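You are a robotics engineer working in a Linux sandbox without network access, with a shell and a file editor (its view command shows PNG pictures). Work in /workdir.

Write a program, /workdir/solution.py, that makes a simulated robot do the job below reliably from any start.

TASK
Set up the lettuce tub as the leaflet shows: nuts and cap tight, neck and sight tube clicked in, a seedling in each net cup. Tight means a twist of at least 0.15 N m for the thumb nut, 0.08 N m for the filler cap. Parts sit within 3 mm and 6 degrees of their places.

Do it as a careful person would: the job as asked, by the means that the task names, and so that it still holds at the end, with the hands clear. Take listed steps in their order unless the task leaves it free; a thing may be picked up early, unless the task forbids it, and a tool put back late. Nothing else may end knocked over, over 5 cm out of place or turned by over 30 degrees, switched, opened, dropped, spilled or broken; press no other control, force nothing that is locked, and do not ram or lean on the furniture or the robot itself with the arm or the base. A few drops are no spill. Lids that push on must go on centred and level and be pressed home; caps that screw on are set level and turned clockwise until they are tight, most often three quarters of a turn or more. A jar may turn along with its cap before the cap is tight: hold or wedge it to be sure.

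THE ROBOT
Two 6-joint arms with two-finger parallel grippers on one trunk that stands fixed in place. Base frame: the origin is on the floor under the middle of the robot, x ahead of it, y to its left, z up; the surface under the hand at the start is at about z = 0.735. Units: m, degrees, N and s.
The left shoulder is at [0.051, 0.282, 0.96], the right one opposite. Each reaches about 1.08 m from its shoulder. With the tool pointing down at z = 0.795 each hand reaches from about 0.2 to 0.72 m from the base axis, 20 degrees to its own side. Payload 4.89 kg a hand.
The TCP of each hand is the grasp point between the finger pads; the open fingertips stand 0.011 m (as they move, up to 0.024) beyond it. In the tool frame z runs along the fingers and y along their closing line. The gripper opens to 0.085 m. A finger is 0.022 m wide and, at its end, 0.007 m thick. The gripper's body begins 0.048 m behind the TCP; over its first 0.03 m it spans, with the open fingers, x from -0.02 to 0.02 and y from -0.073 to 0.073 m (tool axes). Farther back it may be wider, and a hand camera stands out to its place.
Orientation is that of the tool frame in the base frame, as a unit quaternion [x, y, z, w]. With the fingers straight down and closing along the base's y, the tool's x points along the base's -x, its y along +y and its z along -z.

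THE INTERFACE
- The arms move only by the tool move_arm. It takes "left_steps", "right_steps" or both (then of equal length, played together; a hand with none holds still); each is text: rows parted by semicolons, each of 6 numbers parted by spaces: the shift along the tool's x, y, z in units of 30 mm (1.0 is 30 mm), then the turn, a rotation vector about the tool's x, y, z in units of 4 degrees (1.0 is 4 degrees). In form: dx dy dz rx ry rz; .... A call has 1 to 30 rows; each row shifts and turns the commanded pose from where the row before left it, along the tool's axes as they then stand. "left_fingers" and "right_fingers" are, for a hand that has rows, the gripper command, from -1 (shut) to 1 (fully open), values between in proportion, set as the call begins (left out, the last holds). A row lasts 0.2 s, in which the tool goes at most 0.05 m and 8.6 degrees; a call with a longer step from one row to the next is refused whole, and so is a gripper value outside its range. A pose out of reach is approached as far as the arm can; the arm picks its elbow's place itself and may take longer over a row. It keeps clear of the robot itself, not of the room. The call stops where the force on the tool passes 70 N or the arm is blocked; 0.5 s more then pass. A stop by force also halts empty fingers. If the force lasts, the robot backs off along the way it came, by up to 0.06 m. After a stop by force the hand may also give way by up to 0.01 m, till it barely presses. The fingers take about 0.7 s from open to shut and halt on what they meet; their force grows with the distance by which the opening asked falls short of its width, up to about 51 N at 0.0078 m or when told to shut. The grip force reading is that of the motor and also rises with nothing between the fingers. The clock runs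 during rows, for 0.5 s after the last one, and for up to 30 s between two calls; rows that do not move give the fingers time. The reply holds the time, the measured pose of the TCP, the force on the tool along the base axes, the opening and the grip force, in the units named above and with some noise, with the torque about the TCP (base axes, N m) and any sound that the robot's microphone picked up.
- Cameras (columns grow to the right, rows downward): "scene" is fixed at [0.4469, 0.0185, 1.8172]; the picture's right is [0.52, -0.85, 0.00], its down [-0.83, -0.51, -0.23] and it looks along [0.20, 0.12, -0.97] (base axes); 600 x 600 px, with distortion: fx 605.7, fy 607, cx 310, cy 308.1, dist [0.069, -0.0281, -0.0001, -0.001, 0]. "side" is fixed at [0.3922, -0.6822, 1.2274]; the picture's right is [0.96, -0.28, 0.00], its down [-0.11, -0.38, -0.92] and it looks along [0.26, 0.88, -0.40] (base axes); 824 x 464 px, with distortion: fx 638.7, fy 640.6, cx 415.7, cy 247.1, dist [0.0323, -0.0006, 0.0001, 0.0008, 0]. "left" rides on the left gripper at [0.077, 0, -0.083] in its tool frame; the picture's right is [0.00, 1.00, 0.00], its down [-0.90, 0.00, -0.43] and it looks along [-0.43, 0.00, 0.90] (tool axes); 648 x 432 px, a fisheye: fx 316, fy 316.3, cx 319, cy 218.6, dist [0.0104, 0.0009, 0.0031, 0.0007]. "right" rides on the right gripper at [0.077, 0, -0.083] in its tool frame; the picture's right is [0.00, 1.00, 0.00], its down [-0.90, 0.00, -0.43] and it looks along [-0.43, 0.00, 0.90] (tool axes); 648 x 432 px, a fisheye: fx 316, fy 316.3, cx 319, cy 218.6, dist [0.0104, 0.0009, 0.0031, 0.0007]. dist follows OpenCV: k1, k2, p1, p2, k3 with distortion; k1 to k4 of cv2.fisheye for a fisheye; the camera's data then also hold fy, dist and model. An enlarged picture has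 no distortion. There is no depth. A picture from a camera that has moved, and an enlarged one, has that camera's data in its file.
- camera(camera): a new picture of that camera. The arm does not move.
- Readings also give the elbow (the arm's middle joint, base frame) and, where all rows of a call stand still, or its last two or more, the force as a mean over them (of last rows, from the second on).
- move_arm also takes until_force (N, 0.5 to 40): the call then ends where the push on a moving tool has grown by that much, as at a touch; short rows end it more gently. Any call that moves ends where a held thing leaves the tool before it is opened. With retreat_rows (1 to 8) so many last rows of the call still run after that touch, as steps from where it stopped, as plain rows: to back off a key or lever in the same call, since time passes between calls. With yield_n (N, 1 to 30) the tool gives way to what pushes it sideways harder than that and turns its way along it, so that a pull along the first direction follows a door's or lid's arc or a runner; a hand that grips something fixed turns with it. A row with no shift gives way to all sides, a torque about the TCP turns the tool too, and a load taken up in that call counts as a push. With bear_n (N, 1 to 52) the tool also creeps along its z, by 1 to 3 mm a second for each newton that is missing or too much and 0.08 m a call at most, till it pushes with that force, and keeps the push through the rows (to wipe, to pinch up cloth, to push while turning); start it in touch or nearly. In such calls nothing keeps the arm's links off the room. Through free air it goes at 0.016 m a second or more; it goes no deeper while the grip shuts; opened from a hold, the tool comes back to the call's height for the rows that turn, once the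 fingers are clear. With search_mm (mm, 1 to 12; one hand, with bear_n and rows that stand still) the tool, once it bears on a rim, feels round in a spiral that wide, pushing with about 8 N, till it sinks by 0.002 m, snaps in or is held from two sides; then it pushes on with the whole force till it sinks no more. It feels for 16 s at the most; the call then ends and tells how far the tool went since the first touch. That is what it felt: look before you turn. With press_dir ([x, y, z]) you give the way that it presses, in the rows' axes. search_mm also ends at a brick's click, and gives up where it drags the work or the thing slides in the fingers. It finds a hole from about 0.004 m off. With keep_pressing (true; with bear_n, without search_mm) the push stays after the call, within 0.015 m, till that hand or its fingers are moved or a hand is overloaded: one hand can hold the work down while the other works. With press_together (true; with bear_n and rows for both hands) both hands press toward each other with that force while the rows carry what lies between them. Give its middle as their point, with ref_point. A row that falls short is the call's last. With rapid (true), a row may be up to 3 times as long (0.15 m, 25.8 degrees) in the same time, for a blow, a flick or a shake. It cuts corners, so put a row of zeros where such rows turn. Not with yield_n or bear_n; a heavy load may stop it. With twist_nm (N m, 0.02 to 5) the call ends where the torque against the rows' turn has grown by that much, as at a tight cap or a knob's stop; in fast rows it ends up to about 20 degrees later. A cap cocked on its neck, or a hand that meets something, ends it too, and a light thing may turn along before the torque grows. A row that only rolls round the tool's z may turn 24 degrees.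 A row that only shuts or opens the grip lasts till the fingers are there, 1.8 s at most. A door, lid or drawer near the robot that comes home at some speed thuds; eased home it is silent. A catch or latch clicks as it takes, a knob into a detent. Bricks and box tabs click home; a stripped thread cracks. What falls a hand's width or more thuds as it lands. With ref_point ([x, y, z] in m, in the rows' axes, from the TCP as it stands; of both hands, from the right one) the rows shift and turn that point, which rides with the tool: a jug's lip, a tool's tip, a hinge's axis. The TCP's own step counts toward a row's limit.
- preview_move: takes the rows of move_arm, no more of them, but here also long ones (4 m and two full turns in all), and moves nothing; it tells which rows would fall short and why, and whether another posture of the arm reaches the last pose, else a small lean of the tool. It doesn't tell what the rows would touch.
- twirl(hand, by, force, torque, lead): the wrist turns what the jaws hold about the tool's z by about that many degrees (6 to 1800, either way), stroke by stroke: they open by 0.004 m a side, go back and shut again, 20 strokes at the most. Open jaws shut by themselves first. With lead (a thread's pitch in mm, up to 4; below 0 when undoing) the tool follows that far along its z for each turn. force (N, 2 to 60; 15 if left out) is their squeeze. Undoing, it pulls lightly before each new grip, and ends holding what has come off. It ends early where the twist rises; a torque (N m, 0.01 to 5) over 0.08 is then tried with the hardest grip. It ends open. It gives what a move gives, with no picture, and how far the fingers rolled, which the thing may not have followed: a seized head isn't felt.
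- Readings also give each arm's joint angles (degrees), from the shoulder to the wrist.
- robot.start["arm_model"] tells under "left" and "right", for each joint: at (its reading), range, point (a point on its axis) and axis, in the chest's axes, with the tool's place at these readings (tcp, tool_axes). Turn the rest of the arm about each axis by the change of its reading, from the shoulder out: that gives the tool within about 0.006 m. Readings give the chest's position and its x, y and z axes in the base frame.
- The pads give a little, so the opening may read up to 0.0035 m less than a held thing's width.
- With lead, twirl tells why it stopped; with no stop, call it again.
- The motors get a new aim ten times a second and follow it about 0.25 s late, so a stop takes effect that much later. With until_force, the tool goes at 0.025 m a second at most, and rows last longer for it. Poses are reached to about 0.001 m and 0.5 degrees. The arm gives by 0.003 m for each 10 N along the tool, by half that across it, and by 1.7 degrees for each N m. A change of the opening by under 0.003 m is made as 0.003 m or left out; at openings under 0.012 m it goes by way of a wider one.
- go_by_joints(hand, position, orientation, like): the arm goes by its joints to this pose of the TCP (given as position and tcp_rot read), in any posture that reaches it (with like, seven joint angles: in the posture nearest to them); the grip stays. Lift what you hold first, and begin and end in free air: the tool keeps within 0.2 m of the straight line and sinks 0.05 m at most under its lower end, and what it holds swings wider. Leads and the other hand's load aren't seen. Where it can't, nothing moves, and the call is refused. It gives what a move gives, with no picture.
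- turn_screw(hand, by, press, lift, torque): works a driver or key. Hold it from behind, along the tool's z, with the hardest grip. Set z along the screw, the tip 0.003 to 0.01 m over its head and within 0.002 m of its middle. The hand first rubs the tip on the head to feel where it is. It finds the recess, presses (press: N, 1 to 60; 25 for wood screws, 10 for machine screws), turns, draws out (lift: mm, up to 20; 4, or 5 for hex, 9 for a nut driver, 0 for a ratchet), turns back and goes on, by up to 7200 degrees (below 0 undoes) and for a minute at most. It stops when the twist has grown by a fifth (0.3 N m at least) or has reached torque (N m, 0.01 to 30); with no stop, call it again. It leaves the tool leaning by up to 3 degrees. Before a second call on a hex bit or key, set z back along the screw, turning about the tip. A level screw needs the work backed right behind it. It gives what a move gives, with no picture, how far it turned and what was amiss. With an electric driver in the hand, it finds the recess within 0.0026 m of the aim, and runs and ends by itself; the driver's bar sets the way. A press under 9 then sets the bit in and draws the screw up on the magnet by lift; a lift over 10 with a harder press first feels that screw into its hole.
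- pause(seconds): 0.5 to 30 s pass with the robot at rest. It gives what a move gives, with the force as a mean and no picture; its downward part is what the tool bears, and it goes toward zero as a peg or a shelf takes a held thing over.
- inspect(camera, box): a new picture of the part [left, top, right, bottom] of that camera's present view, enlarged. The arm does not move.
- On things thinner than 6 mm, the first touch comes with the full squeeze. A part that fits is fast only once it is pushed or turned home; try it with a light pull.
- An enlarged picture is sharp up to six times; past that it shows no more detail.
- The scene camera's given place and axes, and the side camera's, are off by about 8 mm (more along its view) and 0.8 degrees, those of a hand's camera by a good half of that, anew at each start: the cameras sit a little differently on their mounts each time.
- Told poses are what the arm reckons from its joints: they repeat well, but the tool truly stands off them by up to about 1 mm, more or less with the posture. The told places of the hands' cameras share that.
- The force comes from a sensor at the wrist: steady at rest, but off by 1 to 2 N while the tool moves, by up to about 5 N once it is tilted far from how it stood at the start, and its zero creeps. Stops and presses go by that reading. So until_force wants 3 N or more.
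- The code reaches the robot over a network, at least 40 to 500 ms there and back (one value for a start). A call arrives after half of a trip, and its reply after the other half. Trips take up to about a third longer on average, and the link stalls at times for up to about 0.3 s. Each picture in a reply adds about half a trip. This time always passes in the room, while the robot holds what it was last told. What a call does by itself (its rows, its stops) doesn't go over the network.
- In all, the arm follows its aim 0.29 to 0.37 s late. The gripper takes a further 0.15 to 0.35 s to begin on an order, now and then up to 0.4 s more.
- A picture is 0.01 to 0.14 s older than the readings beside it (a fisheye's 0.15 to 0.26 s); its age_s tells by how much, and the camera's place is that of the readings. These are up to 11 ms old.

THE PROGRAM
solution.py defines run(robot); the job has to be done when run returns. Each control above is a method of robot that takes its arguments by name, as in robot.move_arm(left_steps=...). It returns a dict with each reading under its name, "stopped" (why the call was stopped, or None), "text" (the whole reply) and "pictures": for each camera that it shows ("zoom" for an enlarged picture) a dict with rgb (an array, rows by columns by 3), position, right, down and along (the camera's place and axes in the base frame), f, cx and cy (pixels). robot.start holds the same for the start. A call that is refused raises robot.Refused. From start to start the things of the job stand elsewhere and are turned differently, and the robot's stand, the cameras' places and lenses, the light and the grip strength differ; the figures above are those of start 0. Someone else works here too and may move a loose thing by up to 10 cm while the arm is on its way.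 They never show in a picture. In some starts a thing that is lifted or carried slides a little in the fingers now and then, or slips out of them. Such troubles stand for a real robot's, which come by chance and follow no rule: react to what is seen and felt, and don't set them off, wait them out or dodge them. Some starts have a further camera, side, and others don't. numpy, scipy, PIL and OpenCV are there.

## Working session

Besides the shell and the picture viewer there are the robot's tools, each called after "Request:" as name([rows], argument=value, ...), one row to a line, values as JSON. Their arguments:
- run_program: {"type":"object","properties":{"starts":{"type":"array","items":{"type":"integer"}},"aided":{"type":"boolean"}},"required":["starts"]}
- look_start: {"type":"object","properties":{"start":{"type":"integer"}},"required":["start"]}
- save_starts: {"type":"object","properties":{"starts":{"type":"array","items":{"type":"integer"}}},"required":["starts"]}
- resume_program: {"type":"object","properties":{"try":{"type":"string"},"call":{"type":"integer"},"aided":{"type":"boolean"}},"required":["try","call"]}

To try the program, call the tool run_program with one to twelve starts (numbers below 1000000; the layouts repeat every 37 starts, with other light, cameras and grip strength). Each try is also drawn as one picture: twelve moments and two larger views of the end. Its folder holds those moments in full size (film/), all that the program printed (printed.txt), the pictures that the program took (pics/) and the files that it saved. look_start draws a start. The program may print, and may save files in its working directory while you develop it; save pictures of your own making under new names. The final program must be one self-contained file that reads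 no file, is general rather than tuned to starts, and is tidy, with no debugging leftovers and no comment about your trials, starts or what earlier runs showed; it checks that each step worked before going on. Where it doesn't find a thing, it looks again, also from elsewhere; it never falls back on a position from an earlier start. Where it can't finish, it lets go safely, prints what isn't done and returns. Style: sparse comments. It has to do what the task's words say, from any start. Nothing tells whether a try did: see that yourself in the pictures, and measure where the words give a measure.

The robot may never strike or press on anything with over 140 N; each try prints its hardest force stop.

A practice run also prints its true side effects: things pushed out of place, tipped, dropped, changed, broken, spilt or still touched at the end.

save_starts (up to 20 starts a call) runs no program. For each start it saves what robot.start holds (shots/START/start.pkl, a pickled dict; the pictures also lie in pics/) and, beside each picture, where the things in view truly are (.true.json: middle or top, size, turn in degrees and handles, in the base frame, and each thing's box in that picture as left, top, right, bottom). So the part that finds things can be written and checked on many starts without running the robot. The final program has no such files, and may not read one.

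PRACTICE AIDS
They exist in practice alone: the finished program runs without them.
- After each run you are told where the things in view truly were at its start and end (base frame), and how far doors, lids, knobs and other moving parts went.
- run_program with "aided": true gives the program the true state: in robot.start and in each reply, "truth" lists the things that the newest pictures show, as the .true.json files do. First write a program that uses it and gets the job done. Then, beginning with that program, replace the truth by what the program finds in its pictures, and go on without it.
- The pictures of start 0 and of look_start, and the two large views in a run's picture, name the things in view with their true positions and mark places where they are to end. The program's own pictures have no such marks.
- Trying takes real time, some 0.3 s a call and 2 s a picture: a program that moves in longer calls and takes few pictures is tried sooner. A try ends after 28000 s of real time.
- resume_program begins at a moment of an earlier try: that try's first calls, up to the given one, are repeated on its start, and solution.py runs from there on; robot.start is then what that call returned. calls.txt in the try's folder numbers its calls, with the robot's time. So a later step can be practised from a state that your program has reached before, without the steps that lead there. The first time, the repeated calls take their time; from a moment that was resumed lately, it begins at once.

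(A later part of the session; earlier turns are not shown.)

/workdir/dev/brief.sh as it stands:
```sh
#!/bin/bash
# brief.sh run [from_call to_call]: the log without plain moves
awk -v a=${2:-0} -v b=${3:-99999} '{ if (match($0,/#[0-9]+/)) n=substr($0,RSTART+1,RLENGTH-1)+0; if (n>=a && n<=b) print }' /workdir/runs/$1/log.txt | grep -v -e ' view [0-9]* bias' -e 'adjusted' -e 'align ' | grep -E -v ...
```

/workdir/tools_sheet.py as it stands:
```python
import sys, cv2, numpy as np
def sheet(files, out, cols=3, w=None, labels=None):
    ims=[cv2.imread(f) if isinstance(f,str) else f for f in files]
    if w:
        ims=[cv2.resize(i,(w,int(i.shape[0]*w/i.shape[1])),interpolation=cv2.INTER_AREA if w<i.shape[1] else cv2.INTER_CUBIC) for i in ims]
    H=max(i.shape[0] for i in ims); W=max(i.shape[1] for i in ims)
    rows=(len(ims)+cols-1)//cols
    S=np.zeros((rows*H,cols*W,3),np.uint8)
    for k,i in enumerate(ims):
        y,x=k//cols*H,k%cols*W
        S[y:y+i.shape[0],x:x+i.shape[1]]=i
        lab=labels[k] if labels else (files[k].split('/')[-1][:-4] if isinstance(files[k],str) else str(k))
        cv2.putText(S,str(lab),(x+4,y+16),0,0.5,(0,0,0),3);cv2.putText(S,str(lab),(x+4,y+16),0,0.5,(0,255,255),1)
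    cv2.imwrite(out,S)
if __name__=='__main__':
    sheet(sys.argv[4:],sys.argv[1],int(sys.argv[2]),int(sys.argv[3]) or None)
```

```bash
cd /workdir && cat src/7_job.py; cat dev/trace.py; cat build.sh; cat dev/sub.py; cat dev/b.sh
```

```text
# ---------------------------------------------------------------- the job

class Job(Hands):
    """The leaflet's steps. Heights are in mm over a part's final place."""

    def insert(self, above, rim, rest):
        """Brings the load in from above, past the height where a rim may catch it, to where it comes to rest."""
        arm, bench, goal = self.arm, self.bench, self.way.goal
        p, R = self.tool_for(goal)
        self.travel(p + (above + 12) * MM * UP, R)
        view = arm.look(goal.p + rim * MM * UP, 0.16 if goal.shape is LID else 0.075)
        self.check_load(view)
        if goal.shape is not LID:
            goal.p = goal.p + bench.drift(view, arm.held)
        p, R = self.tool_for(goal)
        arm.adjust(p * [1, 1, 0] + arm.p * UP, R)
        if not arm.feel_down(p[2] + (rim + 3) * MM):
            arm.adjust(p + (rim + 3) * MM * UP, R)
            arm.feel_down(p[2] + (rest - 2.5) * MM, min(rim + 5, 14) * MM)
        if 'left the tool' in arm.stopped:
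            raise Trouble(f'the {goal.shape.name} left the fingers')
        caught = p[2] + (rest + min((rim - rest) / 2, 5)) * MM
        if arm.p[2] > caught and goal.shape is not SEEDLING:
            arm.press(8, search_mm=4)
        if arm.p[2] > caught + 1.5 * MM:
            raise Trouble(f'the {goal.shape.name} did not go in')

    def drop_in(self, above, rim, rest=0):
        self.insert(above, rim, rest)
        self.let_go()

    def click_in(self, above, rim):
        arm = self.arm
        self.insert(above, rim, 1.6)
        arm.sounds = []
        for search in ({}, {'search_mm': 4}):
            arm.press(50, **search)
            if arm.sounds[-1:] == ['snap']:
                return self.let_go()
        raise Trouble(f'the {arm.load.shape.name} did not click')

    def screw_on(self, pitch, torque):
        arm, gone = self.arm, 0
        arm.sounds = ['snap']
        self.insert(13.3, 13.3, 6.3)
        for _ in range(6):
            if arm.sounds[-1] == 'pop':
                arm.grip(self.way.grip.ask)
                arm.press(50)
            gone += arm.twirl(1800, pitch, torque=torque)
            tight = 'torque asked' in arm.stopped and arm.sounds[-1] == 'snap'
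            if tight or gone > 11:
                break
        if tight and gone > 4.5:
            return self.let_go()
        for _ in range(4):
            arm.twirl(-1800, -pitch)
            if arm.stopped:
                break
        arm.grip(self.way.grip.ask)
        raise Trouble(f'the {arm.load.shape.name} did not run down its thread')

    def steps(self):
        """Each part, its place, how far the fingers may lean on it, and how it is fitted."""
        yield FLOAT, (*RING_AT, -67.5), 10, lambda: self.drop_in(10, 10)
        yield LID, (0, 0, 5), 0, lambda: self.drop_in(29, 17)
        for at in STUDS:
            yield NUT, (*at, -0.5), 0, lambda: self.screw_on(1, 0.25)
        yield TUBE, (*RING_AT, -5.9), 0, lambda: self.click_in(30.5, 5.9)
        yield NECK, (*NECK_AT, -7.5), 0, lambda: self.click_in(7.5, 7.5)
        yield CAP, (*NECK_AT, 4.2), 0, lambda: self.screw_on(2, 0.13)
        for at in CUPS_AT:
            yield CUP, (*at, -34.4), 20, lambda: self.drop_in(34.4, 34.4)
        for at in CUPS_AT:
            yield SEEDLING, (*at, -27), 20, lambda: self.drop_in(39, 39, 2.5)

    def assemble(self):
        bench = self.bench
        for shape, at, lean, method in self.steps():
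            base = bench.lid if bench.closed else bench.tub
            goal = Thing(shape, base.at(*at), base.R)
            for attempt in range(6):
                try:
                    if attempt:
                        self.recover()
                    self.fetch(goal, lean)
                    method()
                    break
                except Trouble as trouble:
                    print(f'Trying again: {trouble}.')
            else:
                raise Trouble(f'the {shape.name} is not in place')
            if shape is LID:
                bench.lid = goal
                self.seat_lid()
            else:
                self.arm.look(goal.middle, 0.06)
            bench.fitted.append(goal)

    def seat_lid(self):
        bench = self.bench
        views = [self.view(bench.lid.p, 0.16, 0.16, roll) for roll in (60, -60)]
        align(bench.lid, views, 2 * FLAT + [0, 0, 0, 0, 0, 1])


def run(robot):
    job = Job(robot)
    try:
        job.survey()
        job.assemble()
        for roll in (0, 120, -120):
            job.view(job.bench.lid.p, 0.16, 0.2, roll)
    except Trouble as trouble:
        print(f'Not done: {trouble}.')
        job.recover()
    job.park()


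# ======== development tail: logging only ========
import builtins, pickle, time, traceback, os
np.set_printoptions(precision=2, suppress=True, linewidth=200)
_log = open('log.txt', 'w'); _say = builtins.print
_S = dict(clock=0, n=0, calls=0, job=None, t0=time.time())
def print(*a):
    _say('%6.1f #%d' % (_S['clock'], _S['calls']), *a, file=_log, flush=True)
def _loc(p):
    b = _S['job'].bench
    return np.round(b.tub.local(p), 1) if b else np.round(p, 3)
def _desc(t):
    return '%s@%s t%.0f s%.2f' % (t.shape.name.split()[-1], _loc(t.p), t.tilt, t.score) if t else 'None'
class _Robot:
    def __init__(s, robot): s.robot, s.start, s.Refused = robot, robot.start, robot.Refused
    def __getattr__(s, name):
        def call(**kw):
            r = getattr(s.robot, name)(**kw); _S['calls'] += 1; _S['clock'] = r.get('clock', _S['clock']); _S['reply'] = r
            if name != 'inspect':
                side = kw.get('hand') or ('left' if 'left_steps' in kw else 'right')
                extra = [l[:260] for l in r['text'].split('\n') if l.strip() and not l.startswith(('stopped', 'heard', 'left_', 'right_', 'chest', 'clock', 'left joints', 'right joints'))]
                extra += ['HEARD %r' % r.get('heard')] * ('heard' in r)
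                opts = {k.split('_')[-1] if 'fing' in k else k: (round(v, 2) if isinstance(v, float) else v) for k, v in kw.items() if 'steps' not in k and k not in ('rapid', 'hand')}
                _say('        #%d' % _S['calls'], name[:4], side[0], kw.get(side + '_steps', '').count(';') + 1, opts or '', _loc(np.array(r[side + '_position']) + getattr(_S['job'], side).bias),
                     'F', np.round(r[side + '_ft_force']), 'w%.1f g%.1f' % (r[side + '_gripper_width'] * 1000, r[side + '_grasp_force']), (r['stopped'] or '')[:75], *extra, file=_log, flush=True)
            return r
        return call
def _wrap(cls, name, after):
    f = getattr(cls, name)
    def g(self, *a, **k):
        r = f(self, *a, **k); after(self, r, *a, **k); return r
    setattr(cls, name, g)
def _state():
    j = _S['job']; b = j.bench; f = lambda t: t and (t.shape.name, t.p, t.R, t.score, t.grain)
    return dict(cams={a.side: (a.camera.shift, a.camera.twist, a.camera.cast, a.bias, f(a.load)) for a in j.arms}, arm=j.arm.side,
                bench=b and dict(tub=f(b.tub), lid=f(b.lid), leaflet=f(b.leaflet), loose=[f(t) for t in b.loose], fitted=[f(t) for t in b.fitted]))
def _looked(arm, view, centre, half):
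    pic = dict(_S['reply']['pictures']['zoom']); pic['rgb'] = cv2.imencode('.jpg', pic['rgb'], [cv2.IMWRITE_JPEG_QUALITY, 96, cv2.IMWRITE_JPEG_SAMPLING_FACTOR, cv2.IMWRITE_JPEG_SAMPLING_FACTOR_444])[1]
    _S['n'] += 1; view.n = _S['n']
    with open('views.pkl', 'ab') as f: pickle.dump(dict(n=_S['n'], call=_S['calls'], pic=pic, side=arm.side, w=arm.width, state=_state(), centre=centre, truth=_S['reply'].get('truth')), f)
    _say('        #%d view %d bias' % (_S['calls'], _S['n']), arm.bias / MM, turn_of(arm.R.T @ view.tool_R), file=_log, flush=True)
_wrap(Arm, 'look', _looked)
_wrap(Hands, 'calibrate', lambda j, r: print('cal', j.arm.side, r.p, turn_of(r.R), j.arm.camera.shift / MM, turn_of(j.arm.camera.twist)))
_wrap(Hands, 'survey', lambda j, r: print('survey', _desc(j.bench.lid), _desc(j.bench.leaflet), *[_desc(t) for t in j.bench.loose]))
_wrap(Hands, 'examine', lambda j, r, t: print('examine', _desc(t), '->', _desc(r), [v.n for v in j.views]))
_wrap(Bench, 'drift', lambda b, r, *a: print('drift', r / MM))
_confirm = Bench.confirm
def _c(b, t, v, e):
    p = t.middle
    try: _confirm(b, t, v, e)
    finally: print('confirm', _desc(t), (t.middle - p) / MM, 'shows %.2f' % v.shows(t))
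Bench.confirm = _c
def _load(j, r, v):
    h = j.arm.held; print('load', _desc(r), (r.middle - h.middle) @ j.arm.R / MM, turn_of(r.R @ h.R.T) @ j.arm.R, 'shows %.2f' % v.shows(r), 'view', v.n)
_wrap(Hands, 'check_load', _load)
_align = align
def align(thing, views, *a, **k):
    r = _align(thing, views, *a, **k)
    if thing.shape in (TUB, LID) and len(views) > 1: print('align', thing.shape.name, '%.2f' % r)
    return r
def _adj(arm, r, p, R): _say('        adjusted', (arm.p - p) / MM, turn_of(arm.R @ R.T), file=_log, flush=True)
_wrap(Arm, 'adjust', _adj)
_plan = plan
def plan(bench, arms, thing, goals, lean, without=()):
    t0 = time.process_time(); w = _plan(bench, arms, thing, goals, lean, without)
    print('plan', _desc(thing), len(without), '->', w and '%s lean %d width %.0f open %.0f cost %.1f %s' % (w.arm.side, w.grip.lean, w.grip.width / MM, w.grip.opening / MM, w.cost, _desc(w.goal)), '%.1fs' % (time.process_time() - t0))
    return w
_init = Job.__init__
def _i(self, robot): _S['job'] = self; _init(self, robot)
Job.__init__ = _i
_run = run
def run(robot):
    try: _run(_Robot(robot))
    except Exception: print(traceback.format_exc()); _say('CRASH')
    print('end: real %.0f s, cpu %.0f s' % (time.time() - _S['t0'], time.process_time()))
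#!/bin/bash
# build.sh [dev tails...]
cd /workdir; cat src/*.py "$@" > solution.py; python3 -m py_compile solution.py && wc -l solution.py
def sub(f, pairs):
    f='/workdir/src/'+f if '/' not in f else f
    s=open(f).read()
    for a,b in pairs:
        assert s.count(a)==1,(f,a[:70],s.count(a))
        s=s.replace(a,b)
    open(f,'w').write(s)
#!/bin/bash
W=${4:-170} dev/brief.sh $1 $2 $3 | grep -v -e "fingers: -0.[0-9]*}" -e 'drift' | sed -e 's/ F \[[^]]*\]//' -e 's/ s0.00//' -e 's/^[0-9.]* #/#/' -e 's/ [0-9.]*s$//' -e 's/{until_force: \([0-9]\)}/uf\1/' -e 's/stopped in row [0-9]* ([a-z]* hand): //' | grep -v 'uf[0-9] [^T]*g[0-9.]* $'
```

```bash
cd /workdir && cat dev/lab.py; cat dev/brief.sh; cat dev/t_seed.py; cat dev/t_end.py; ls runs | tail -20
```

```text
import sys, glob, pickle, json, time
sys.path.insert(0,'.')
exec(''.join(open(f).read() for f in sorted(glob.glob('/workdir/src/*.py'))))
from tools_sheet import sheet
np.set_printoptions(precision=2,suppress=True,linewidth=170)
def truth(st):
    T=[]
    for c in ('scene','left','right'):
        for t in json.load(open(f'shots/{st}/pics/000_{c}.true.json'))['things']:
            if not any(t['centre']==u['centre'] for u in T): T.append(t)
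    return T
def draw(view,things,size=480,crop=None,spots=False):
    im=np.clip(view.rgb[...,::-1],0,255).astype(np.uint8).copy()
    im[view.blind]=im[view.blind]*0.7+np.array([60,0,0])
    k=size/im.shape[0]; o=np.zeros(2)
    if crop is not None:
        uv=view.project(crop.shape.edges(crop.p,crop.R,view.eye)[0]); lo,hi=uv.min(0),uv.max(0); r=(hi-lo).max()*0.7; k=size/2/r; o=(lo+hi)/2-r
    M=np.array([[k,0,-k*o[0]],[0,k,-k*o[1]]]); im=cv2.warpAffine(im,M,(size,size),flags=cv2.INTER_CUBIC if k>1 else cv2.INTER_LINEAR)
    for t in things:
        X,T,N,C=t.shape.edges(t.p,t.R,view.eye)
        for p,n in zip(view.project(X),norm(N)):
            if np.abs(p).max()<1e4: cv2.circle(im,tuple(np.round((M@[*p,1])*16).astype(int)),12,(255,0,255) if n>0 else (255,255,0),-1,cv2.LINE_AA,4)
        if crop is None:
            p=M@[*view.project(t.middle),1]
            if np.abs(p).max()<1e4: cv2.putText(im,'%s %.2f'%(t.shape.name.split()[-1][:4],t.score),tuple(p.astype(int)),0,0.4,(0,0,255),1,cv2.LINE_AA)
    return im
def draw_match(view,t,reach,size=640,crop=None,gain=1):
    im=draw(view,[],size,crop); k=size/view.rgb.shape[0]; o=np.zeros(2)
    if crop is not None:
        uv=view.project(crop.shape.edges(crop.p,crop.R,view.eye)[0]); lo,hi=uv.min(0),uv.max(0); r=(hi-lo).max()*0.7; k=size/2/r; o=(lo+hi)/2-r
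    X,n,w,_=match(t,view,reach); g=dot(n,X-view.eye)
    a=(view.project(X)-o)*k; b=(view.project(X-gain*g[:,None]*n)-o)*k
    for p,q,ww in zip(a,b,w):
        P,Q=[tuple(np.round(z*16).astype(int)) for z in(p,q)]; col=(0,255,255) if ww>.5 else (0,128,255) if ww>.2 else (0,0,255)
        cv2.circle(im,P,12,(255,0,255),-1,cv2.LINE_AA,4)
        if ww>0: cv2.line(im,P,Q,col,1,cv2.LINE_AA,4)
    return im
PAL=np.array([(60,60,60),(0,0,0),(30,70,130),(60,230,120),(0,130,0),(0,255,255),(0,128,255),(255,255,255),(255,60,0)])
def evmap(v):
    e=v.evidence/255*~v.blind; e[DARK]*=0.6; k=e.argmax(0); m=e.max(0)[...,None]
    return (PAL[k]*m+np.array([200,150,200])*(1-m)).astype(np.uint8)
def load11(st):
    cal=pickle.load(open('tmp/cal.pkl','rb')); casts=pickle.load(open('tmp/casts.pkl','rb')); cams={}
    for side in ('left','right'):
        cam=cams[side]=Camera(); cam.shift,cam.twist,c,R=cal[st,side]; cam.cast=casts[st,side]
    L=pickle.load(open(f'runs/011_start{st}/log.pkl','rb'))
    return (lambda i: View(L[i]['pic'],cams[L[i]['side']],L[i]['w'])), Thing(TUB,*cal[st,'left'][2:])
SHAPES={s.name:s for s in (TUB,LID,LEAFLET,FLOAT,NUT,TUBE,NECK,CAP,CUP,SEEDLING)}
def records(run):
    out={}
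    with open(f'/workdir/runs/{run}/views.pkl','rb') as f:
        while True:
            try: r=pickle.load(f); out[r['n']]=r
            except EOFError: return out
def mk(t):
    if not t: return None
    x=Thing(SHAPES[t[0]],t[1],t[2]); x.score,x.grain=t[3:5]; return x
def restore(r,state=None):
    s=state or r['state']; cam=Camera(); cam.shift,cam.twist,cam.cast,bias,load=s['cams'][r['side']]
    pic=dict(r['pic']); pic['rgb']=cv2.imdecode(pic['rgb'],1); v=View(pic,cam,r['w']); v.n=r['n']; v.load=mk(load); v.truth=r['truth']
    b=s['bench']; B=None
    if b:
        B=Bench(mk(b['tub'])); B.lid=mk(b['lid']); B.leaflet=mk(b['leaflet']); B.loose=[mk(t) for t in b['loose']]
        B.fitted=[B.lid if t[0]=='lid' else mk(t) for t in b['fitted']]
    return v,B
class Rb: start={s+k:v for s in('left','right') for k,v in {'_position':[0,0,0],'_tcp_rot':[0,1,0,0],'_ft_force':[0,0,0],'_gripper_width':0.085,'_grasp_force':0}.items()}
ARMS={s:Arm(Rb,s) for s in('left','right')}
#!/bin/bash
# brief.sh run [from_call to_call]: the log without plain moves
awk -v a=${2:-0} -v b=${3:-99999} '{ if (match($0,/#[0-9]+/)) n=substr($0,RSTART+1,RLENGTH-1)+0; if (n>=a && n<=b) print }' /workdir/runs/$1/log.txt | grep -v -e ' view [0-9]* bias' -e 'adjusted' -e 'align ' | grep -E -v "move [lr] [0-9]+ (\{'fingers': 1.0\})? ?\[.*g[0-9.]+ $" | sed -e 's/^ *//' -e 's/stopped in row \([0-9]*\) ([a-z]* hand): the force on the tool changed.*/TOUCH r\1/' -e 's/  */ /g' -e "s/'//g" | cut -c1-${W:-230}
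exec(open('dev/show.py').read().split("if __name__")[0])
if not __import__('os').path.exists('tmp/seeds.pkl'):
    L=[]
    for run in ['018_start4']+['019_start%d'%s for s in (0,1,6,7,8,9,11)]:
        R=records(run); ns=sorted(R); log=open(f'runs/{run}/log.txt').read().split('\n')
        for n in ns[:-1]:
            a,b=R[n]['state']['bench'],R[n+1]['state']['bench']
            if a and b and len(b['fitted'])>len(a['fitted']) and b['fitted'][-1][0]=='seedling':
                i=[k for k,l in enumerate(log) if ' view %d bias'%n in l][0]; l=[l for l in log[i-4:i] if 'fingers' in l][-1]
                at=np.array(re.search(r'\} \[([^\]]*)\]',l)[1].split(),float)
                L.append(dict(run=run,rs=[R[k] for k in range(n-4,n+1)],goal=b['fitted'][-1],at=at))
    pickle.dump(L,open('tmp/seeds.pkl','wb'))
L=pickle.load(open('tmp/seeds.pkl','rb')); rows=[]; ims=[]
for c in L:
    (e1,_),(e2,_),(cf,B0),(v,B),(post,_)=[restore(r) for r in c['rs']]; g=mk(c['goal']); Rt=frame(-UP,v.tool_R[:,0])
    near=lambda T,name,p: min([t for t in T if t['name']==name],key=lambda t:norm((t['centre']-p)[:2]))
    ts,tc=near(post.truth,'lettuce seedling',g.p),near(post.truth,'net cup',g.p)
    final=(ts['centre']-1.2*MM*heading(ts['yaw'])-tc['centre'])@Rt/MM
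    h=v.load.carried_by(v.tool_p,v.tool_R); end=h.p+B.tub.at(*c['at'])-v.tool_p
    t=h.copy(); v.screen([]); align(t,[v],np.array([2,.5,.3,.1,.5,.1]),v.tool_R,reaches=(3,2,1.2,.8)); a=(t.p-h.p)@Rt/MM
    cup=Thing(COLLAR,g.p-7.4*MM*UP,g.R); v.screen([u for u in B.fitted if u.shape is SEEDLING]); v.cover(v.hidden,h.hull); v.cover(v.hidden,Thing(CROWN,h.p,h.R).hull); align(cup,[v],2*FLAT); b=(end-cup.p)@Rt/MM
    s=Thing(SEEDLING,cf.tool_p*0+h.p,h.R); s0=min(B0.all(SEEDLING),key=lambda t:norm(t.middle-c['rs'][2]['centre'])); took=min(restore(c['rs'][2],None)[1].all(SEEDLING),key=lambda t:norm(t.p-s0.p))
    T0=near(cf.truth,'lettuce seedling',s0.p); p0=T0['centre']-1.2*MM*heading(T0['yaw']); R0=frame(-UP,cf.tool_R[:,0])
    st=(p0-s0.p)@R0/MM; q=s0.copy(); B0.screen(cf,s0); settle(q,[cf],1.5*FLAT); B0.stand_up(q,[cf],s0.p[2]); co=(p0-q.p)@R0/MM
    rows.append(np.r_[final[:2],a[:2],b[:2],((end-g.p)@Rt/MM)[:2],st[:2],co[:2]])
    if len(rows)%4==0: im,M=crop(v,(h.p+g.at(0,0,39))/2,50,256,.8); ims.append(over(over(im,M,v,t),M,v,cup,(0,255,255)))
rows=np.array(rows); tile(ims[:10],5)
print('cols: final, inhand, end-collar, end-goal, truth-study, truth-confirm'); print('mean',rows.mean(0)); print('std ',rows.std(0))
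for k in (0,1):
    f=rows[:,k]; print('corr',[round(np.corrcoef(f,rows[:,j+k])[0,1],2) for j in (2,4,6,8,10)],'resid',(f-rows[:,2+k]-rows[:,4+k]).mean().round(2),(f-rows[:,2+k]-rows[:,4+k]).std().round(2),'only collar',(f-rows[:,4+k]).std().round(2))
# end state from the last truth lists (aided runs): worst offset mm / tilt per kind
exec(open('dev/lab.py').read())
for run in sys.argv[1:]:
    R=records(run); T=max([R[n]['truth'] for n in sorted(R)[-3:]],key=len); lid=[t for t in T if 'lid' in t['name']]
    if not lid: print(run,'no lid'); continue
    L=Thing(LID,np.array(lid[0]['centre']),turn(UP*(lid[0]['yaw']+90))); s=''
    for name,at,z,off in (('level float',[RING_AT],.796,0),('thumb nut',STUDS,.827,0),('net cup',CUPS_AT,.809,0),('lettuce seedling',CUPS_AT,.831,1.2)):
        ts=[t for t in T if t['name']==name and abs(t['centre'][2]-z)<.0025]
        d=[min(norm(L.local(t['centre']-off*MM*heading(t['yaw']))[:2]-a) for a in at) for t in ts]
        s+=' %s %d/%d %.1fmm t%d |'%(name.split()[-1],len(ts),len(at),max(d,default=0),max([t['tilt'] for t in ts],default=0))
    print(run,s)
017_start2
017_start3
017_start4
017_start5
017_start6
017_start7
017_start8
017_start9
018_start4
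019_start0
019_start1
019_start10
019_start11
019_start2
019_start3
019_start5
019_start6
019_start7
019_start8
019_start9
```

```bash
cd /workdir && for s in 1 3 5 8 9 10; do echo "== $s"; grep -v '^        ' runs/019_start$s/log.txt | grep -e Trying -e 'end:' -e 'Not done' -e Error | cut -c1-140 | head -20; done
```

```text
== 1
 739.1 #203 Trying again: the fingers met something at the sight tube.
 786.3 #229 Trying again: the fingers met something at the sight tube.
1606.6 #601 Trying again: there is no free way for the hand.
1644.0 #623 Trying again: there is no free way for the hand.
1678.3 #643 Trying again: there is no free way for the hand.
1712.7 #663 Trying again: there is no free way for the hand.
1750.6 #685 Trying again: there is no free way for the hand.
1788.3 #707 Trying again: there is no free way for the hand.
1788.3 #707 Not done: the seedling is not in place.
1806.6 #717 end: real 2210 s, cpu 68 s
== 3
 378.3 #116 Trying again: the grip missed the thumb nut.
 881.4 #305 Trying again: the sight tube would not come to hand.
1175.7 #473 Trying again: the sight tube would not come to hand.
1458.7 #634 Trying again: the sight tube would not come to hand.
1754.8 #804 Trying again: the sight tube would not come to hand.
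2038.9 #967 Trying again: the sight tube would not come to hand.
2583.7 #1268 Trying again: the grip missed the filler neck.
2877.6 #1440 Trying again: the filler neck would not come to hand.
3164.7 #1605 Trying again: the filler neck would not come to hand.
3471.4 #1783 Trying again: the filler neck would not come to hand.
3770.5 #1957 Trying again: the filler neck would not come to hand.
4058.6 #2121 Trying again: the filler neck would not come to hand.
4058.6 #2121 Not done: the filler neck is not in place.
4063.7 #2124 end: real 4250 s, cpu 145 s
== 5
 906.0 #280 Trying again: the filler cap did not run down its thread.
1258.5 #465 Trying again: the filler cap would not come to hand.
1442.9 #557 Trying again: the filler cap did not come up (stopped in row 4 (left hand): the held thing left the tool; the commanded pose is 
1761.8 #721 Trying again: the hand did not arrive (stopped in row 9 (left hand): the held thing left the tool; the commanded pose is now the
2097.4 #892 Trying again: the filler cap would not come to hand.
2420.2 #1058 Trying again: the filler cap would not come to hand.
2420.2 #1058 Not done: the filler cap is not in place.
2425.0 #1061 end: real 2833 s, cpu 109 s
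== 8
 806.0 #216 Trying again: the filler neck is no longer where it was.
1544.4 #506 Trying again: the seedling is no longer where it was.
1648.3 #554 Trying again: the seedling is no longer where it was.
1665.4 #564 Trying again: the seedling is no longer where it was.
1683.5 #574 Trying again: the seedling is no longer where it was.
1700.4 #584 Trying again: the seedling is no longer where it was.
1716.9 #594 Trying again: the seedling is no longer where it was.
1733.8 #604 Trying again: the seedling is no longer where it was.
1733.8 #604 Not done: the seedling is not in place.
1744.9 #609 end: real 2104 s, cpu 70 s
== 9
 770.4 #225 Trying again: the grip missed the filler neck.
 793.2 #238 Trying again: the grip missed the filler neck.
1529.3 #564 Trying again: there is no free way for the hand.
1636.6 #618 end: real 2011 s, cpu 52 s
== 10
 227.0 #112 Trying again: the thumb nut did not run down its thread.
 237.4 #120 Trying again: no grip fits the thumb nut where it lies.
 320.3 #163 Trying again: the fingers met something at the thumb nut.
 599.1 #230 Trying again: the thumb nut is no longer where it was.
 609.2 #238 Trying again: no grip fits the thumb nut where it lies.
 690.0 #286 Trying again: no thumb nut is in sight.
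 781.8 #344 Trying again: no grip fits the thumb nut where it lies.
 876.3 #402 Trying again: no grip fits the thumb nut where it lies.
 971.3 #460 Trying again: no grip fits the thumb nut where it lies.
 971.3 #460 Not done: the thumb nut is not in place.
 977.7 #463 end: real 1348 s, cpu 62 s
```

```bash
cd /workdir && grep -v '^        ' runs/019_start3/log.txt | grep -e ' plan ' -e examine | tail -32 | cut -c1-190; cat dev/show.py
```

```text
3597.3 #1857 examine neck@[-216.7  -60.   -59.4] t110 s1.00 -> neck@[-215.8  -59.3  -58.8] t111 s0.91 [460, 461]
3597.3 #1857 plan neck@[-215.8  -59.3  -58.8] t111 s0.91 0 -> left lean -110 width 36 open 49 cost 4.7 neck@[-216.7   30.   -59.4] t110 s0.00 0.4s
3623.8 #1872 examine neck@[-216.7   30.   -59.4] t110 s1.00 -> neck@[-218.    30.7  -58.7] t108 s0.88 [464, 465]
3623.8 #1872 plan neck@[-218.    30.7  -58.7] t108 s0.88 0 -> left lean -110 width 36 open 49 cost 4.7 neck@[-216.7  -60.   -59.4] t110 s0.00 0.3s
3654.8 #1890 examine neck@[-216.7  -60.   -59.4] t110 s1.00 -> neck@[-216.8  -60.1  -59. ] t112 s0.90 [468, 469]
3654.8 #1890 plan neck@[-216.8  -60.1  -59. ] t112 s0.90 0 -> left lean -110 width 36 open 49 cost 4.7 neck@[-216.7   30.   -59.4] t110 s0.00 0.4s
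3685.2 #1908 examine neck@[-216.7   30.   -59.4] t110 s1.00 -> neck@[-216.9   31.7  -58.8] t108 s0.89 [472, 473]
3685.2 #1908 plan neck@[-216.9   31.7  -58.8] t108 s0.89 0 -> left lean -110 width 36 open 49 cost 4.7 neck@[-216.7  -60.   -59.4] t110 s0.00 0.3s
3718.7 #1928 examine neck@[-216.7  -60.   -59.4] t110 s1.00 -> neck@[-216.5  -59.   -58.7] t112 s0.89 [476, 477]
3718.7 #1928 plan neck@[-216.5  -59.   -58.7] t112 s0.89 0 -> left lean -110 width 36 open 49 cost 4.7 neck@[-216.7   30.   -59.4] t110 s0.00 0.4s
3749.5 #1946 examine neck@[-216.7   30.   -59.4] t110 s1.00 -> neck@[-216.4   30.2  -59.3] t109 s0.89 [480, 481]
3749.5 #1946 plan neck@[-216.4   30.2  -59.3] t109 s0.89 0 -> left lean -110 width 36 open 49 cost 4.7 neck@[-216.7  -60.   -59.4] t110 s0.00 0.3s
3778.1 #1963 examine neck@[-216.5  -58.1  -59. ] t108 s0.81 -> neck@[-216.3  -59.   -58.8] t112 s0.90 [485, 486]
3778.1 #1963 plan neck@[-216.3  -59.   -58.8] t112 s0.90 0 -> left lean -110 width 36 open 49 cost 4.7 neck@[-216.7   30.   -59.4] t110 s0.00 0.4s
3804.8 #1978 examine neck@[-216.7   30.   -59.4] t110 s1.00 -> neck@[-216.    29.9  -59.1] t112 s0.87 [489, 490]
3804.8 #1978 plan neck@[-216.    29.9  -59.1] t112 s0.87 0 -> left lean -110 width 36 open 49 cost 4.7 neck@[-216.7  -60.   -59.4] t110 s0.00 0.3s
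3835.9 #1996 examine neck@[-216.7  -60.   -59.4] t110 s1.00 -> neck@[-216.7  -59.1  -58.9] t112 s0.89 [493, 494]
3835.9 #1996 plan neck@[-216.7  -59.1  -58.9] t112 s0.89 0 -> left lean -110 width 36 open 49 cost 4.7 neck@[-216.7   30.   -59.4] t110 s0.00 0.4s
3867.6 #2014 examine neck@[-216.7   30.   -59.4] t110 s1.00 -> neck@[-216.7   30.8  -58.9] t111 s0.88 [497, 498]
3867.6 #2014 plan neck@[-216.7   30.8  -58.9] t111 s0.88 0 -> left lean -110 width 36 open 49 cost 4.7 neck@[-216.7  -60.   -59.4] t110 s0.00 0.3s
3897.4 #2031 examine neck@[-216.7  -60.   -59.4] t110 s1.00 -> neck@[-217.   -59.   -58.7] t109 s0.90 [501, 502]
3897.4 #2031 plan neck@[-217.   -59.   -58.7] t109 s0.90 0 -> left lean -110 width 36 open 49 cost 4.7 neck@[-216.7   30.   -59.4] t110 s0.00 0.4s
3924.6 #2046 examine neck@[-216.7   30.   -59.4] t110 s1.00 -> neck@[-216.9   30.3  -59.8] t107 s0.83 [505, 506]
3924.6 #2046 plan neck@[-216.9   30.3  -59.8] t107 s0.83 0 -> left lean -110 width 36 open 49 cost 4.8 neck@[-216.7  -60.   -59.4] t110 s0.00 0.3s
3954.5 #2063 examine neck@[-216.7  -60.   -59.4] t110 s1.00 -> neck@[-216.7  -58.9  -58.9] t110 s0.91 [509, 510]
3954.5 #2063 plan neck@[-216.7  -58.9  -58.9] t110 s0.91 0 -> left lean -110 width 36 open 49 cost 4.7 neck@[-216.7   30.   -59.4] t110 s0.00 0.4s
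3980.9 #2078 examine neck@[-216.7   30.   -59.4] t110 s1.00 -> neck@[-217.6   30.   -58.8] t112 s0.88 [513, 514]
3980.9 #2078 plan neck@[-217.6   30.   -58.8] t112 s0.88 0 -> left lean -110 width 36 open 49 cost 4.7 neck@[-216.7  -60.   -59.4] t110 s0.00 0.4s
4007.1 #2093 examine neck@[-216.7  -60.   -59.4] t110 s1.00 -> neck@[-215.8  -59.9  -58.9] t112 s0.90 [517, 518]
4007.1 #2093 plan neck@[-215.8  -59.9  -58.9] t112 s0.90 0 -> left lean -110 width 36 open 49 cost 4.7 neck@[-216.7   30.   -59.4] t110 s0.00 0.4s
4035.6 #2109 examine neck@[-216.7   30.   -59.4] t110 s1.00 -> neck@[-217.3   30.6  -58.7] t108 s0.88 [521, 522]
4035.6 #2109 plan neck@[-217.3   30.6  -58.7] t108 s0.88 0 -> left lean -110 width 36 open 49 cost 4.7 neck@[-216.7  -60.   -59.4] t110 s0.00 0.3s
# show.py RUN n[:crop_mm] ... : crops round the view's centre, no overlay
exec(open('dev/lab.py').read())
def crop(v,c,half,size=320,gamma=0.7):
    uv=v.project(np.array(c)); r=half*MM*v.f/norm(c-v.eye); k=size/2/r; o=uv-r
    M=np.array([[k,0,-k*o[0]],[0,k,-k*o[1]]]); im=cv2.warpAffine(v.rgb[...,::-1],M,(size,size),flags=cv2.INTER_CUBIC)
    return (255*(im/255)**gamma).astype(np.uint8),M
def over(im,M,v,t,col=(255,0,255)):
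    X,T,N,C=t.shape.edges(t.p,t.R,v.eye)
    for p in v.project(X):
        if np.abs(p).max()<1e4: cv2.circle(im,tuple(np.round((M@[*p,1])*16).astype(int)),10,col,-1,cv2.LINE_AA,4)
    return im
def tile(ims,cols,out='tmp/s.png'):
    ims=ims+[0*ims[0]]*(-len(ims)%cols)
    cv2.imwrite(out,np.vstack([np.hstack(ims[i:i+cols]) for i in range(0,len(ims),cols)]))
def label(im,s): cv2.putText(im,s,(3,13),0,0.42,(0,0,255),1,cv2.LINE_AA); return im
if __name__=='__main__' and len(sys.argv)>1 and sys.argv[0].endswith('show.py'):
    ims=[]; half=30
    for a in sys.argv[1:]:
        if '_start' in a: run=a; R=records(a); continue
        if a.startswith('h'): half=float(a[1:]); continue
        r=R[int(a)]; v,B=restore(r); c=r['centre']
        if v.load: c=v.load.carried_by(v.tool_p,v.tool_R).middle
        im,M=crop(v,c,half,256); ims.append(label(im,run[9:]+':'+a))
    tile(ims,5)
```

```bash
cd /workdir && for s in 019_start5 019_start9 019_start0 019_start6; do echo "== $s"; n=$(grep -n 'load cap' runs/$s/log.txt | tail -n +1 | head -1 | cut -d: -f1); sed -n "$((n)),$((n+26))p" runs/$s/log.txt | grep -v -e ' view ' -e adjusted | sed -e 's/^ *//' -e "s/'//g" -e 's/  */ /g' | cut -c1-260 | head -19; done
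```

```text
== 019_start5
#253 move r 14 {until_force: 3} [-206.2 120.4 -49.5] F [ 0. -0. 1.] w34.7 g30.9 stopped in row 8 (right hand): the force on the tool changed by as much as 
#254 move r 1 {fingers: 0.12} [-206.2 120.4 -49.4] F [ 0. -0. 2.] w47.6 g0.1 
#255 move r 5 [-206. 120.6 10.4] F [ 1. -0. 0.] w47.6 g0.0 
#256 move r 6 {fingers: 1.0} [-205.2 120.5 77.7] F [ 0. -1. -0.] w85.3 g0.1 
#258 move r 9 {fingers: 1.0} [-204.8 120. 77.4] F [ 0. -1. 1.] w85.3 g0.0 
824.5 #259 examine cap@[-205. 120. -80.] t0 s1.00 -> cap@[-204. 120.9 -80. ] t0 s0.99 [75, 76]
824.5 #259 plan cap@[-204. 120.9 -80. ] t0 s0.99 0 -> right lean 0 width 35 open 48 cost 1.7 cap@[ 52.3 -99.8 9.2] t0 s0.00 0.3s
#260 move r 5 {fingers: 0.12} [-203.9 120.8 1.1] F [ 0. -1. 1.] w48.3 g0.0 
827.4 #261 confirm cap@[-203.9 120.9 -80. ] t0 s1.00 [ 0.18 -0.06 -0. ] shows 1.00
#262 move r 16 {until_force: 5} [-203.7 120.9 -53.8] F [ 1. -0. 0.] w48.3 g0.1 
#263 move r 1 {fingers: -0.34} [-203.7 121.1 -53.5] F [ 1. -0. 0.] w34.7 g30.6 
#264 move r 4 [-204. 120.6 -28.5] F [ 0. -1. -0.] w34.7 g30.9 
#265 move r 22 [ 52. -99.4 61. ] F [ 1. -0. 1.] w34.7 g31.0 
841.0 #266 drift [-1.08 -0.43 0. ]
#267 move r 3 [ 52.3 -100.1 61.3] F [ 1. -1. 1.] w34.7 g30.9 
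#268 move r 3 [ 50.9 -100.2 61.4] F [ 1. -1. 1.] w34.7 g30.9 
#269 move r 3 [ 51.7 -100.1 60.6] F [ 1. -1. 0.] w34.7 g31.4 
#270 move r 5 {until_force: 4} [ 52. -99.8 52.4] F [-0. -0. 1.] w34.7 g31.1 
== 019_start9
999.9 #339 drift [-0.51 -0.05 0. ]
#340 move l 5 {until_force: 4} [ 52.8 -99.5 51.7] F [-1. 0. 0.] w34.4 g21.9 
#341 move l 12 {until_force: 4} [ 52.7 -99.5 43.8] F [ 0. -0. 1.] w34.4 g22.0 stopped in row 10 (left hand): the force on the tool changed by as much as 
#342 twir l 1 {by: 1800, lead: 2, force: 20, torque: 0.13} [ 53.2 -99.5 37.7] F [0. 0. 0.] w34.4 g38.1 it has come off its thread and is still held fingers rolled: 870.0 strokes: 6 HEARD pop
#343 move l 1 {fingers: -0.34} [ 53.2 -99.7 37.7] F [0. 0. 0.] w34.4 g23.5 
#344 move l 8 {bear_n: 50} [ 54.4 -99.6 31.4] F [-10. 3. 48.] w33.6 g22.0 HEARD snap
#345 twir l 1 {by: 1800, lead: 2, force: 20, torque: 0.13} [ 52. -99. 32.4] F [-0. -0. -0.] w50.4 g0.1 the twist at the wrist rose to the torque asked for fingers rolled: 0.0 strokes: 2
#346 move l 1 {fingers: 0.12} [ 52. -99. 32.4] F [-0. -0. -0.] w47.6 g0.0 
#347 move l 4 [ 52. -99.2 92.5] F [ 0. 0. -0.] w47.6 g0.1 
#349 move l 4 {fingers: 1.0} [ 84.3 -202.1 101.1] F [-0. 0. 0.] w85.2 g0.0 
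#351 move l 9 {fingers: 1.0} [ 84.4 -202.4 101.9] F [-0. 0. 0.] w85.2 g0.1 
1096.9 #352 examine cup@[ 84.6 -215.1 -71. ] t0 s0.88 -> cup@[ 84.6 -215.1 -71. ] t0 s0.88 [103, 104]
1096.9 #352 plan cup@[ 84.6 -215.1 -71. ] t0 s0.88 0 -> left lean 0 width 49 open 62 cost 1.7 cup@[ 46.5 88.3 -29.4] t0 s0.00 0.9s
#353 move l 5 {fingers: 0.46} [ 85.2 -215.6 43.3] F [-0. -0. 0.] w62.4 g0.0 
1100.5 #354 confirm cup@[ 84.3 -214.8 -71. ] t0 s0.88 [-0.31 0.25 0. ] shows 1.00
#355 move l 3 [ 84.3 -215. 43.3] F [-0. -0. 0.] w62.4 g0.1 
#356 move l 16 {until_force: 5} [ 83.9 -214.9 -11.2] F [-0. -0. 1.] w62.4 g0.1 
#357 move l 1 {fingers: 0.07} [ 83.9 -214.9 -10.9] F [-0. -0. 1.] w48.4 g9.9 
== 019_start0
#327 move r 15 {until_force: 3} [-218.1 -244.6 -40.4] F [-1. -1. 2.] w34.0 g29.4 stopped in row 11 (right hand): the force on the tool changed by as much as
#328 move r 1 {fingers: 0.12} [-218.1 -244.6 -40.5] F [-1. -1. 1.] w48.1 g0.1 
#329 move r 5 [-217.7 -245. 19.5] F [-1. -1. 0.] w48.1 g0.1 
#330 move r 6 {fingers: 1.0} [-207.5 -234.6 88. ] F [ 0. -1. -1.] w84.8 g0.0 
#332 move r 9 {fingers: 1.0} [-207.1 -234.5 86.6] F [ 1. -1. -0.] w84.8 g0.0 
962.0 #333 examine cap@[-212.6 -240. -62.6] t90 s1.00 -> cap@[-206.7 -223.7 -62.3] t90 s1.00 [94, 95]
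962.0 #333 plan cap@[-206.7 -223.7 -62.3] t90 s1.00 0 -> right lean 45 width 35 open 48 cost 5.7 cap@[-205. 120. -80.] t0 s0.00 0.3s
#334 move r 7 {fingers: 0.12} [-224.9 -241.8 10.8] F [-1. -1. 1.] w48.1 g0.1 
965.1 #335 confirm cap@[-206.8 -223.6 -62.4] t90 s1.00 [-0.09 0.06 -0.06] shows 1.00
#336 move r 16 {until_force: 5} [-224.7 -241.3 -44.4] F [-1. -1. 1.] w48.1 g0.1 
#337 move r 3 [-226. -241.7 -44.5] F [-1. -1. 2.] w48.1 g0.0 
#338 move r 3 [-226. -241.8 -44.5] F [-1. -1. 2.] w48.1 g0.0 
#339 move r 3 [-225. -241.3 -44.3] F [-1. -2. 1.] w48.1 g0.0 
#340 move r 1 {fingers: -0.34} [-225.1 -241.3 -44.2] F [-1. -2. 1.] w34.3 g30.0 
#341 move r 4 [-224.6 -240.9 -19.5] F [-1. -2. 1.] w34.3 g29.7 
#342 move r 25 [-196. 104.4 -24.9] F [-0. -1. -1.] w34.3 g30.3 
#344 move r 14 {until_force: 3} [-196. 104.1 -53.5] F [ 0. -1. 0.] w34.3 g30.8 stopped in row 11 (right hand): the force on the tool changed by as much as
#345 move r 1 {fingers: 0.12} [-196. 104.1 -53.5] F [-0. -1. -1.] w48.3 g0.1 
#346 move r 4 [-196.2 104. 6.4] F [-0. -1. -1.] w48.3 g0.1 
== 019_start6
831.0 #282 drift [-0.44 -0.59 0. ]
#283 move l 3 [ 53.1 -100.4 61.4] F [ 1. 1. -0.] w34.8 g39.2 
#284 move l 5 {until_force: 4} [ 53.2 -100.4 51.3] F [ 1. 1. -0.] w34.8 g38.8 
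#285 move l 12 {until_force: 4} [ 53. -100.5 44. ] F [1. 0. 0.] w34.8 g38.6 stopped in row 9 (left hand): the force on the tool changed by as much as w
#286 twir l 1 {by: 1800, lead: 2, force: 20, torque: 0.13} [ 53.1 -100.5 38.5] F [ 1. 0. -1.] w51.6 g0.0 fingers rolled: 1050.0 strokes: 7
#287 twir l 1 {by: 1800, lead: 2, force: 20, torque: 0.13} [ 53. -100.7 38.9] F [ 2. 1. -0.] w51.6 g0.1 the twist at the wrist rose to the torque asked for fingers rolled: 18.0 strokes: 2
#288 move l 1 {fingers: 0.12} [ 53. -100.7 38.9] F [ 1. 1. -0.] w47.6 g0.0 
#289 move l 5 [ 52.7 -100.8 98.6] F [ 1. 1. -1.] w47.6 g0.1 
#291 move l 5 {fingers: 1.0} [ -23.6 -219. 102.6] F [ 2. 0. -1.] w85.2 g0.1 
#293 move l 9 {fingers: 1.0} [ -23.9 -219.7 102. ] F [ 1. 0. -1.] w85.2 g0.2 
939.3 #294 examine cup@[ -24. -219.5 -71. ] t0 s0.87 -> cup@[ -24.3 -220.3 -71. ] t0 s0.88 [86, 87]
939.3 #294 plan cup@[ -24.3 -220.3 -71. ] t0 s0.88 0 -> left lean 0 width 49 open 62 cost 1.4 cup@[ 47.4 87.7 -29.4] t0 s0.00 1.2s
#295 move l 4 {fingers: 0.46} [ -24.3 -220. 43.5] F [ 1. -0. -1.] w62.4 g0.0 
942.8 #296 confirm cup@[ -24.6 -219.9 -71. ] t0 s0.93 [-0.3 0.39 -0. ] shows 1.00
#297 move l 16 {until_force: 5} [ -24.3 -219.6 -11.8] F [ 1. 0. -0.] w62.4 g0.0 
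#298 move l 1 {fingers: 0.07} [ -24.3 -219.6 -11.4] F [ 1. 0. -0.] w48.4 g14.1 
#299 move l 4 [ -24.2 -219.8 13.5] F [ 1. 0. -1.] w48.4 g13.6 
#300 move l 22 [46.9 87.9 77.2] F [ 0. 0. -0.] w48.4 g13.9 
```

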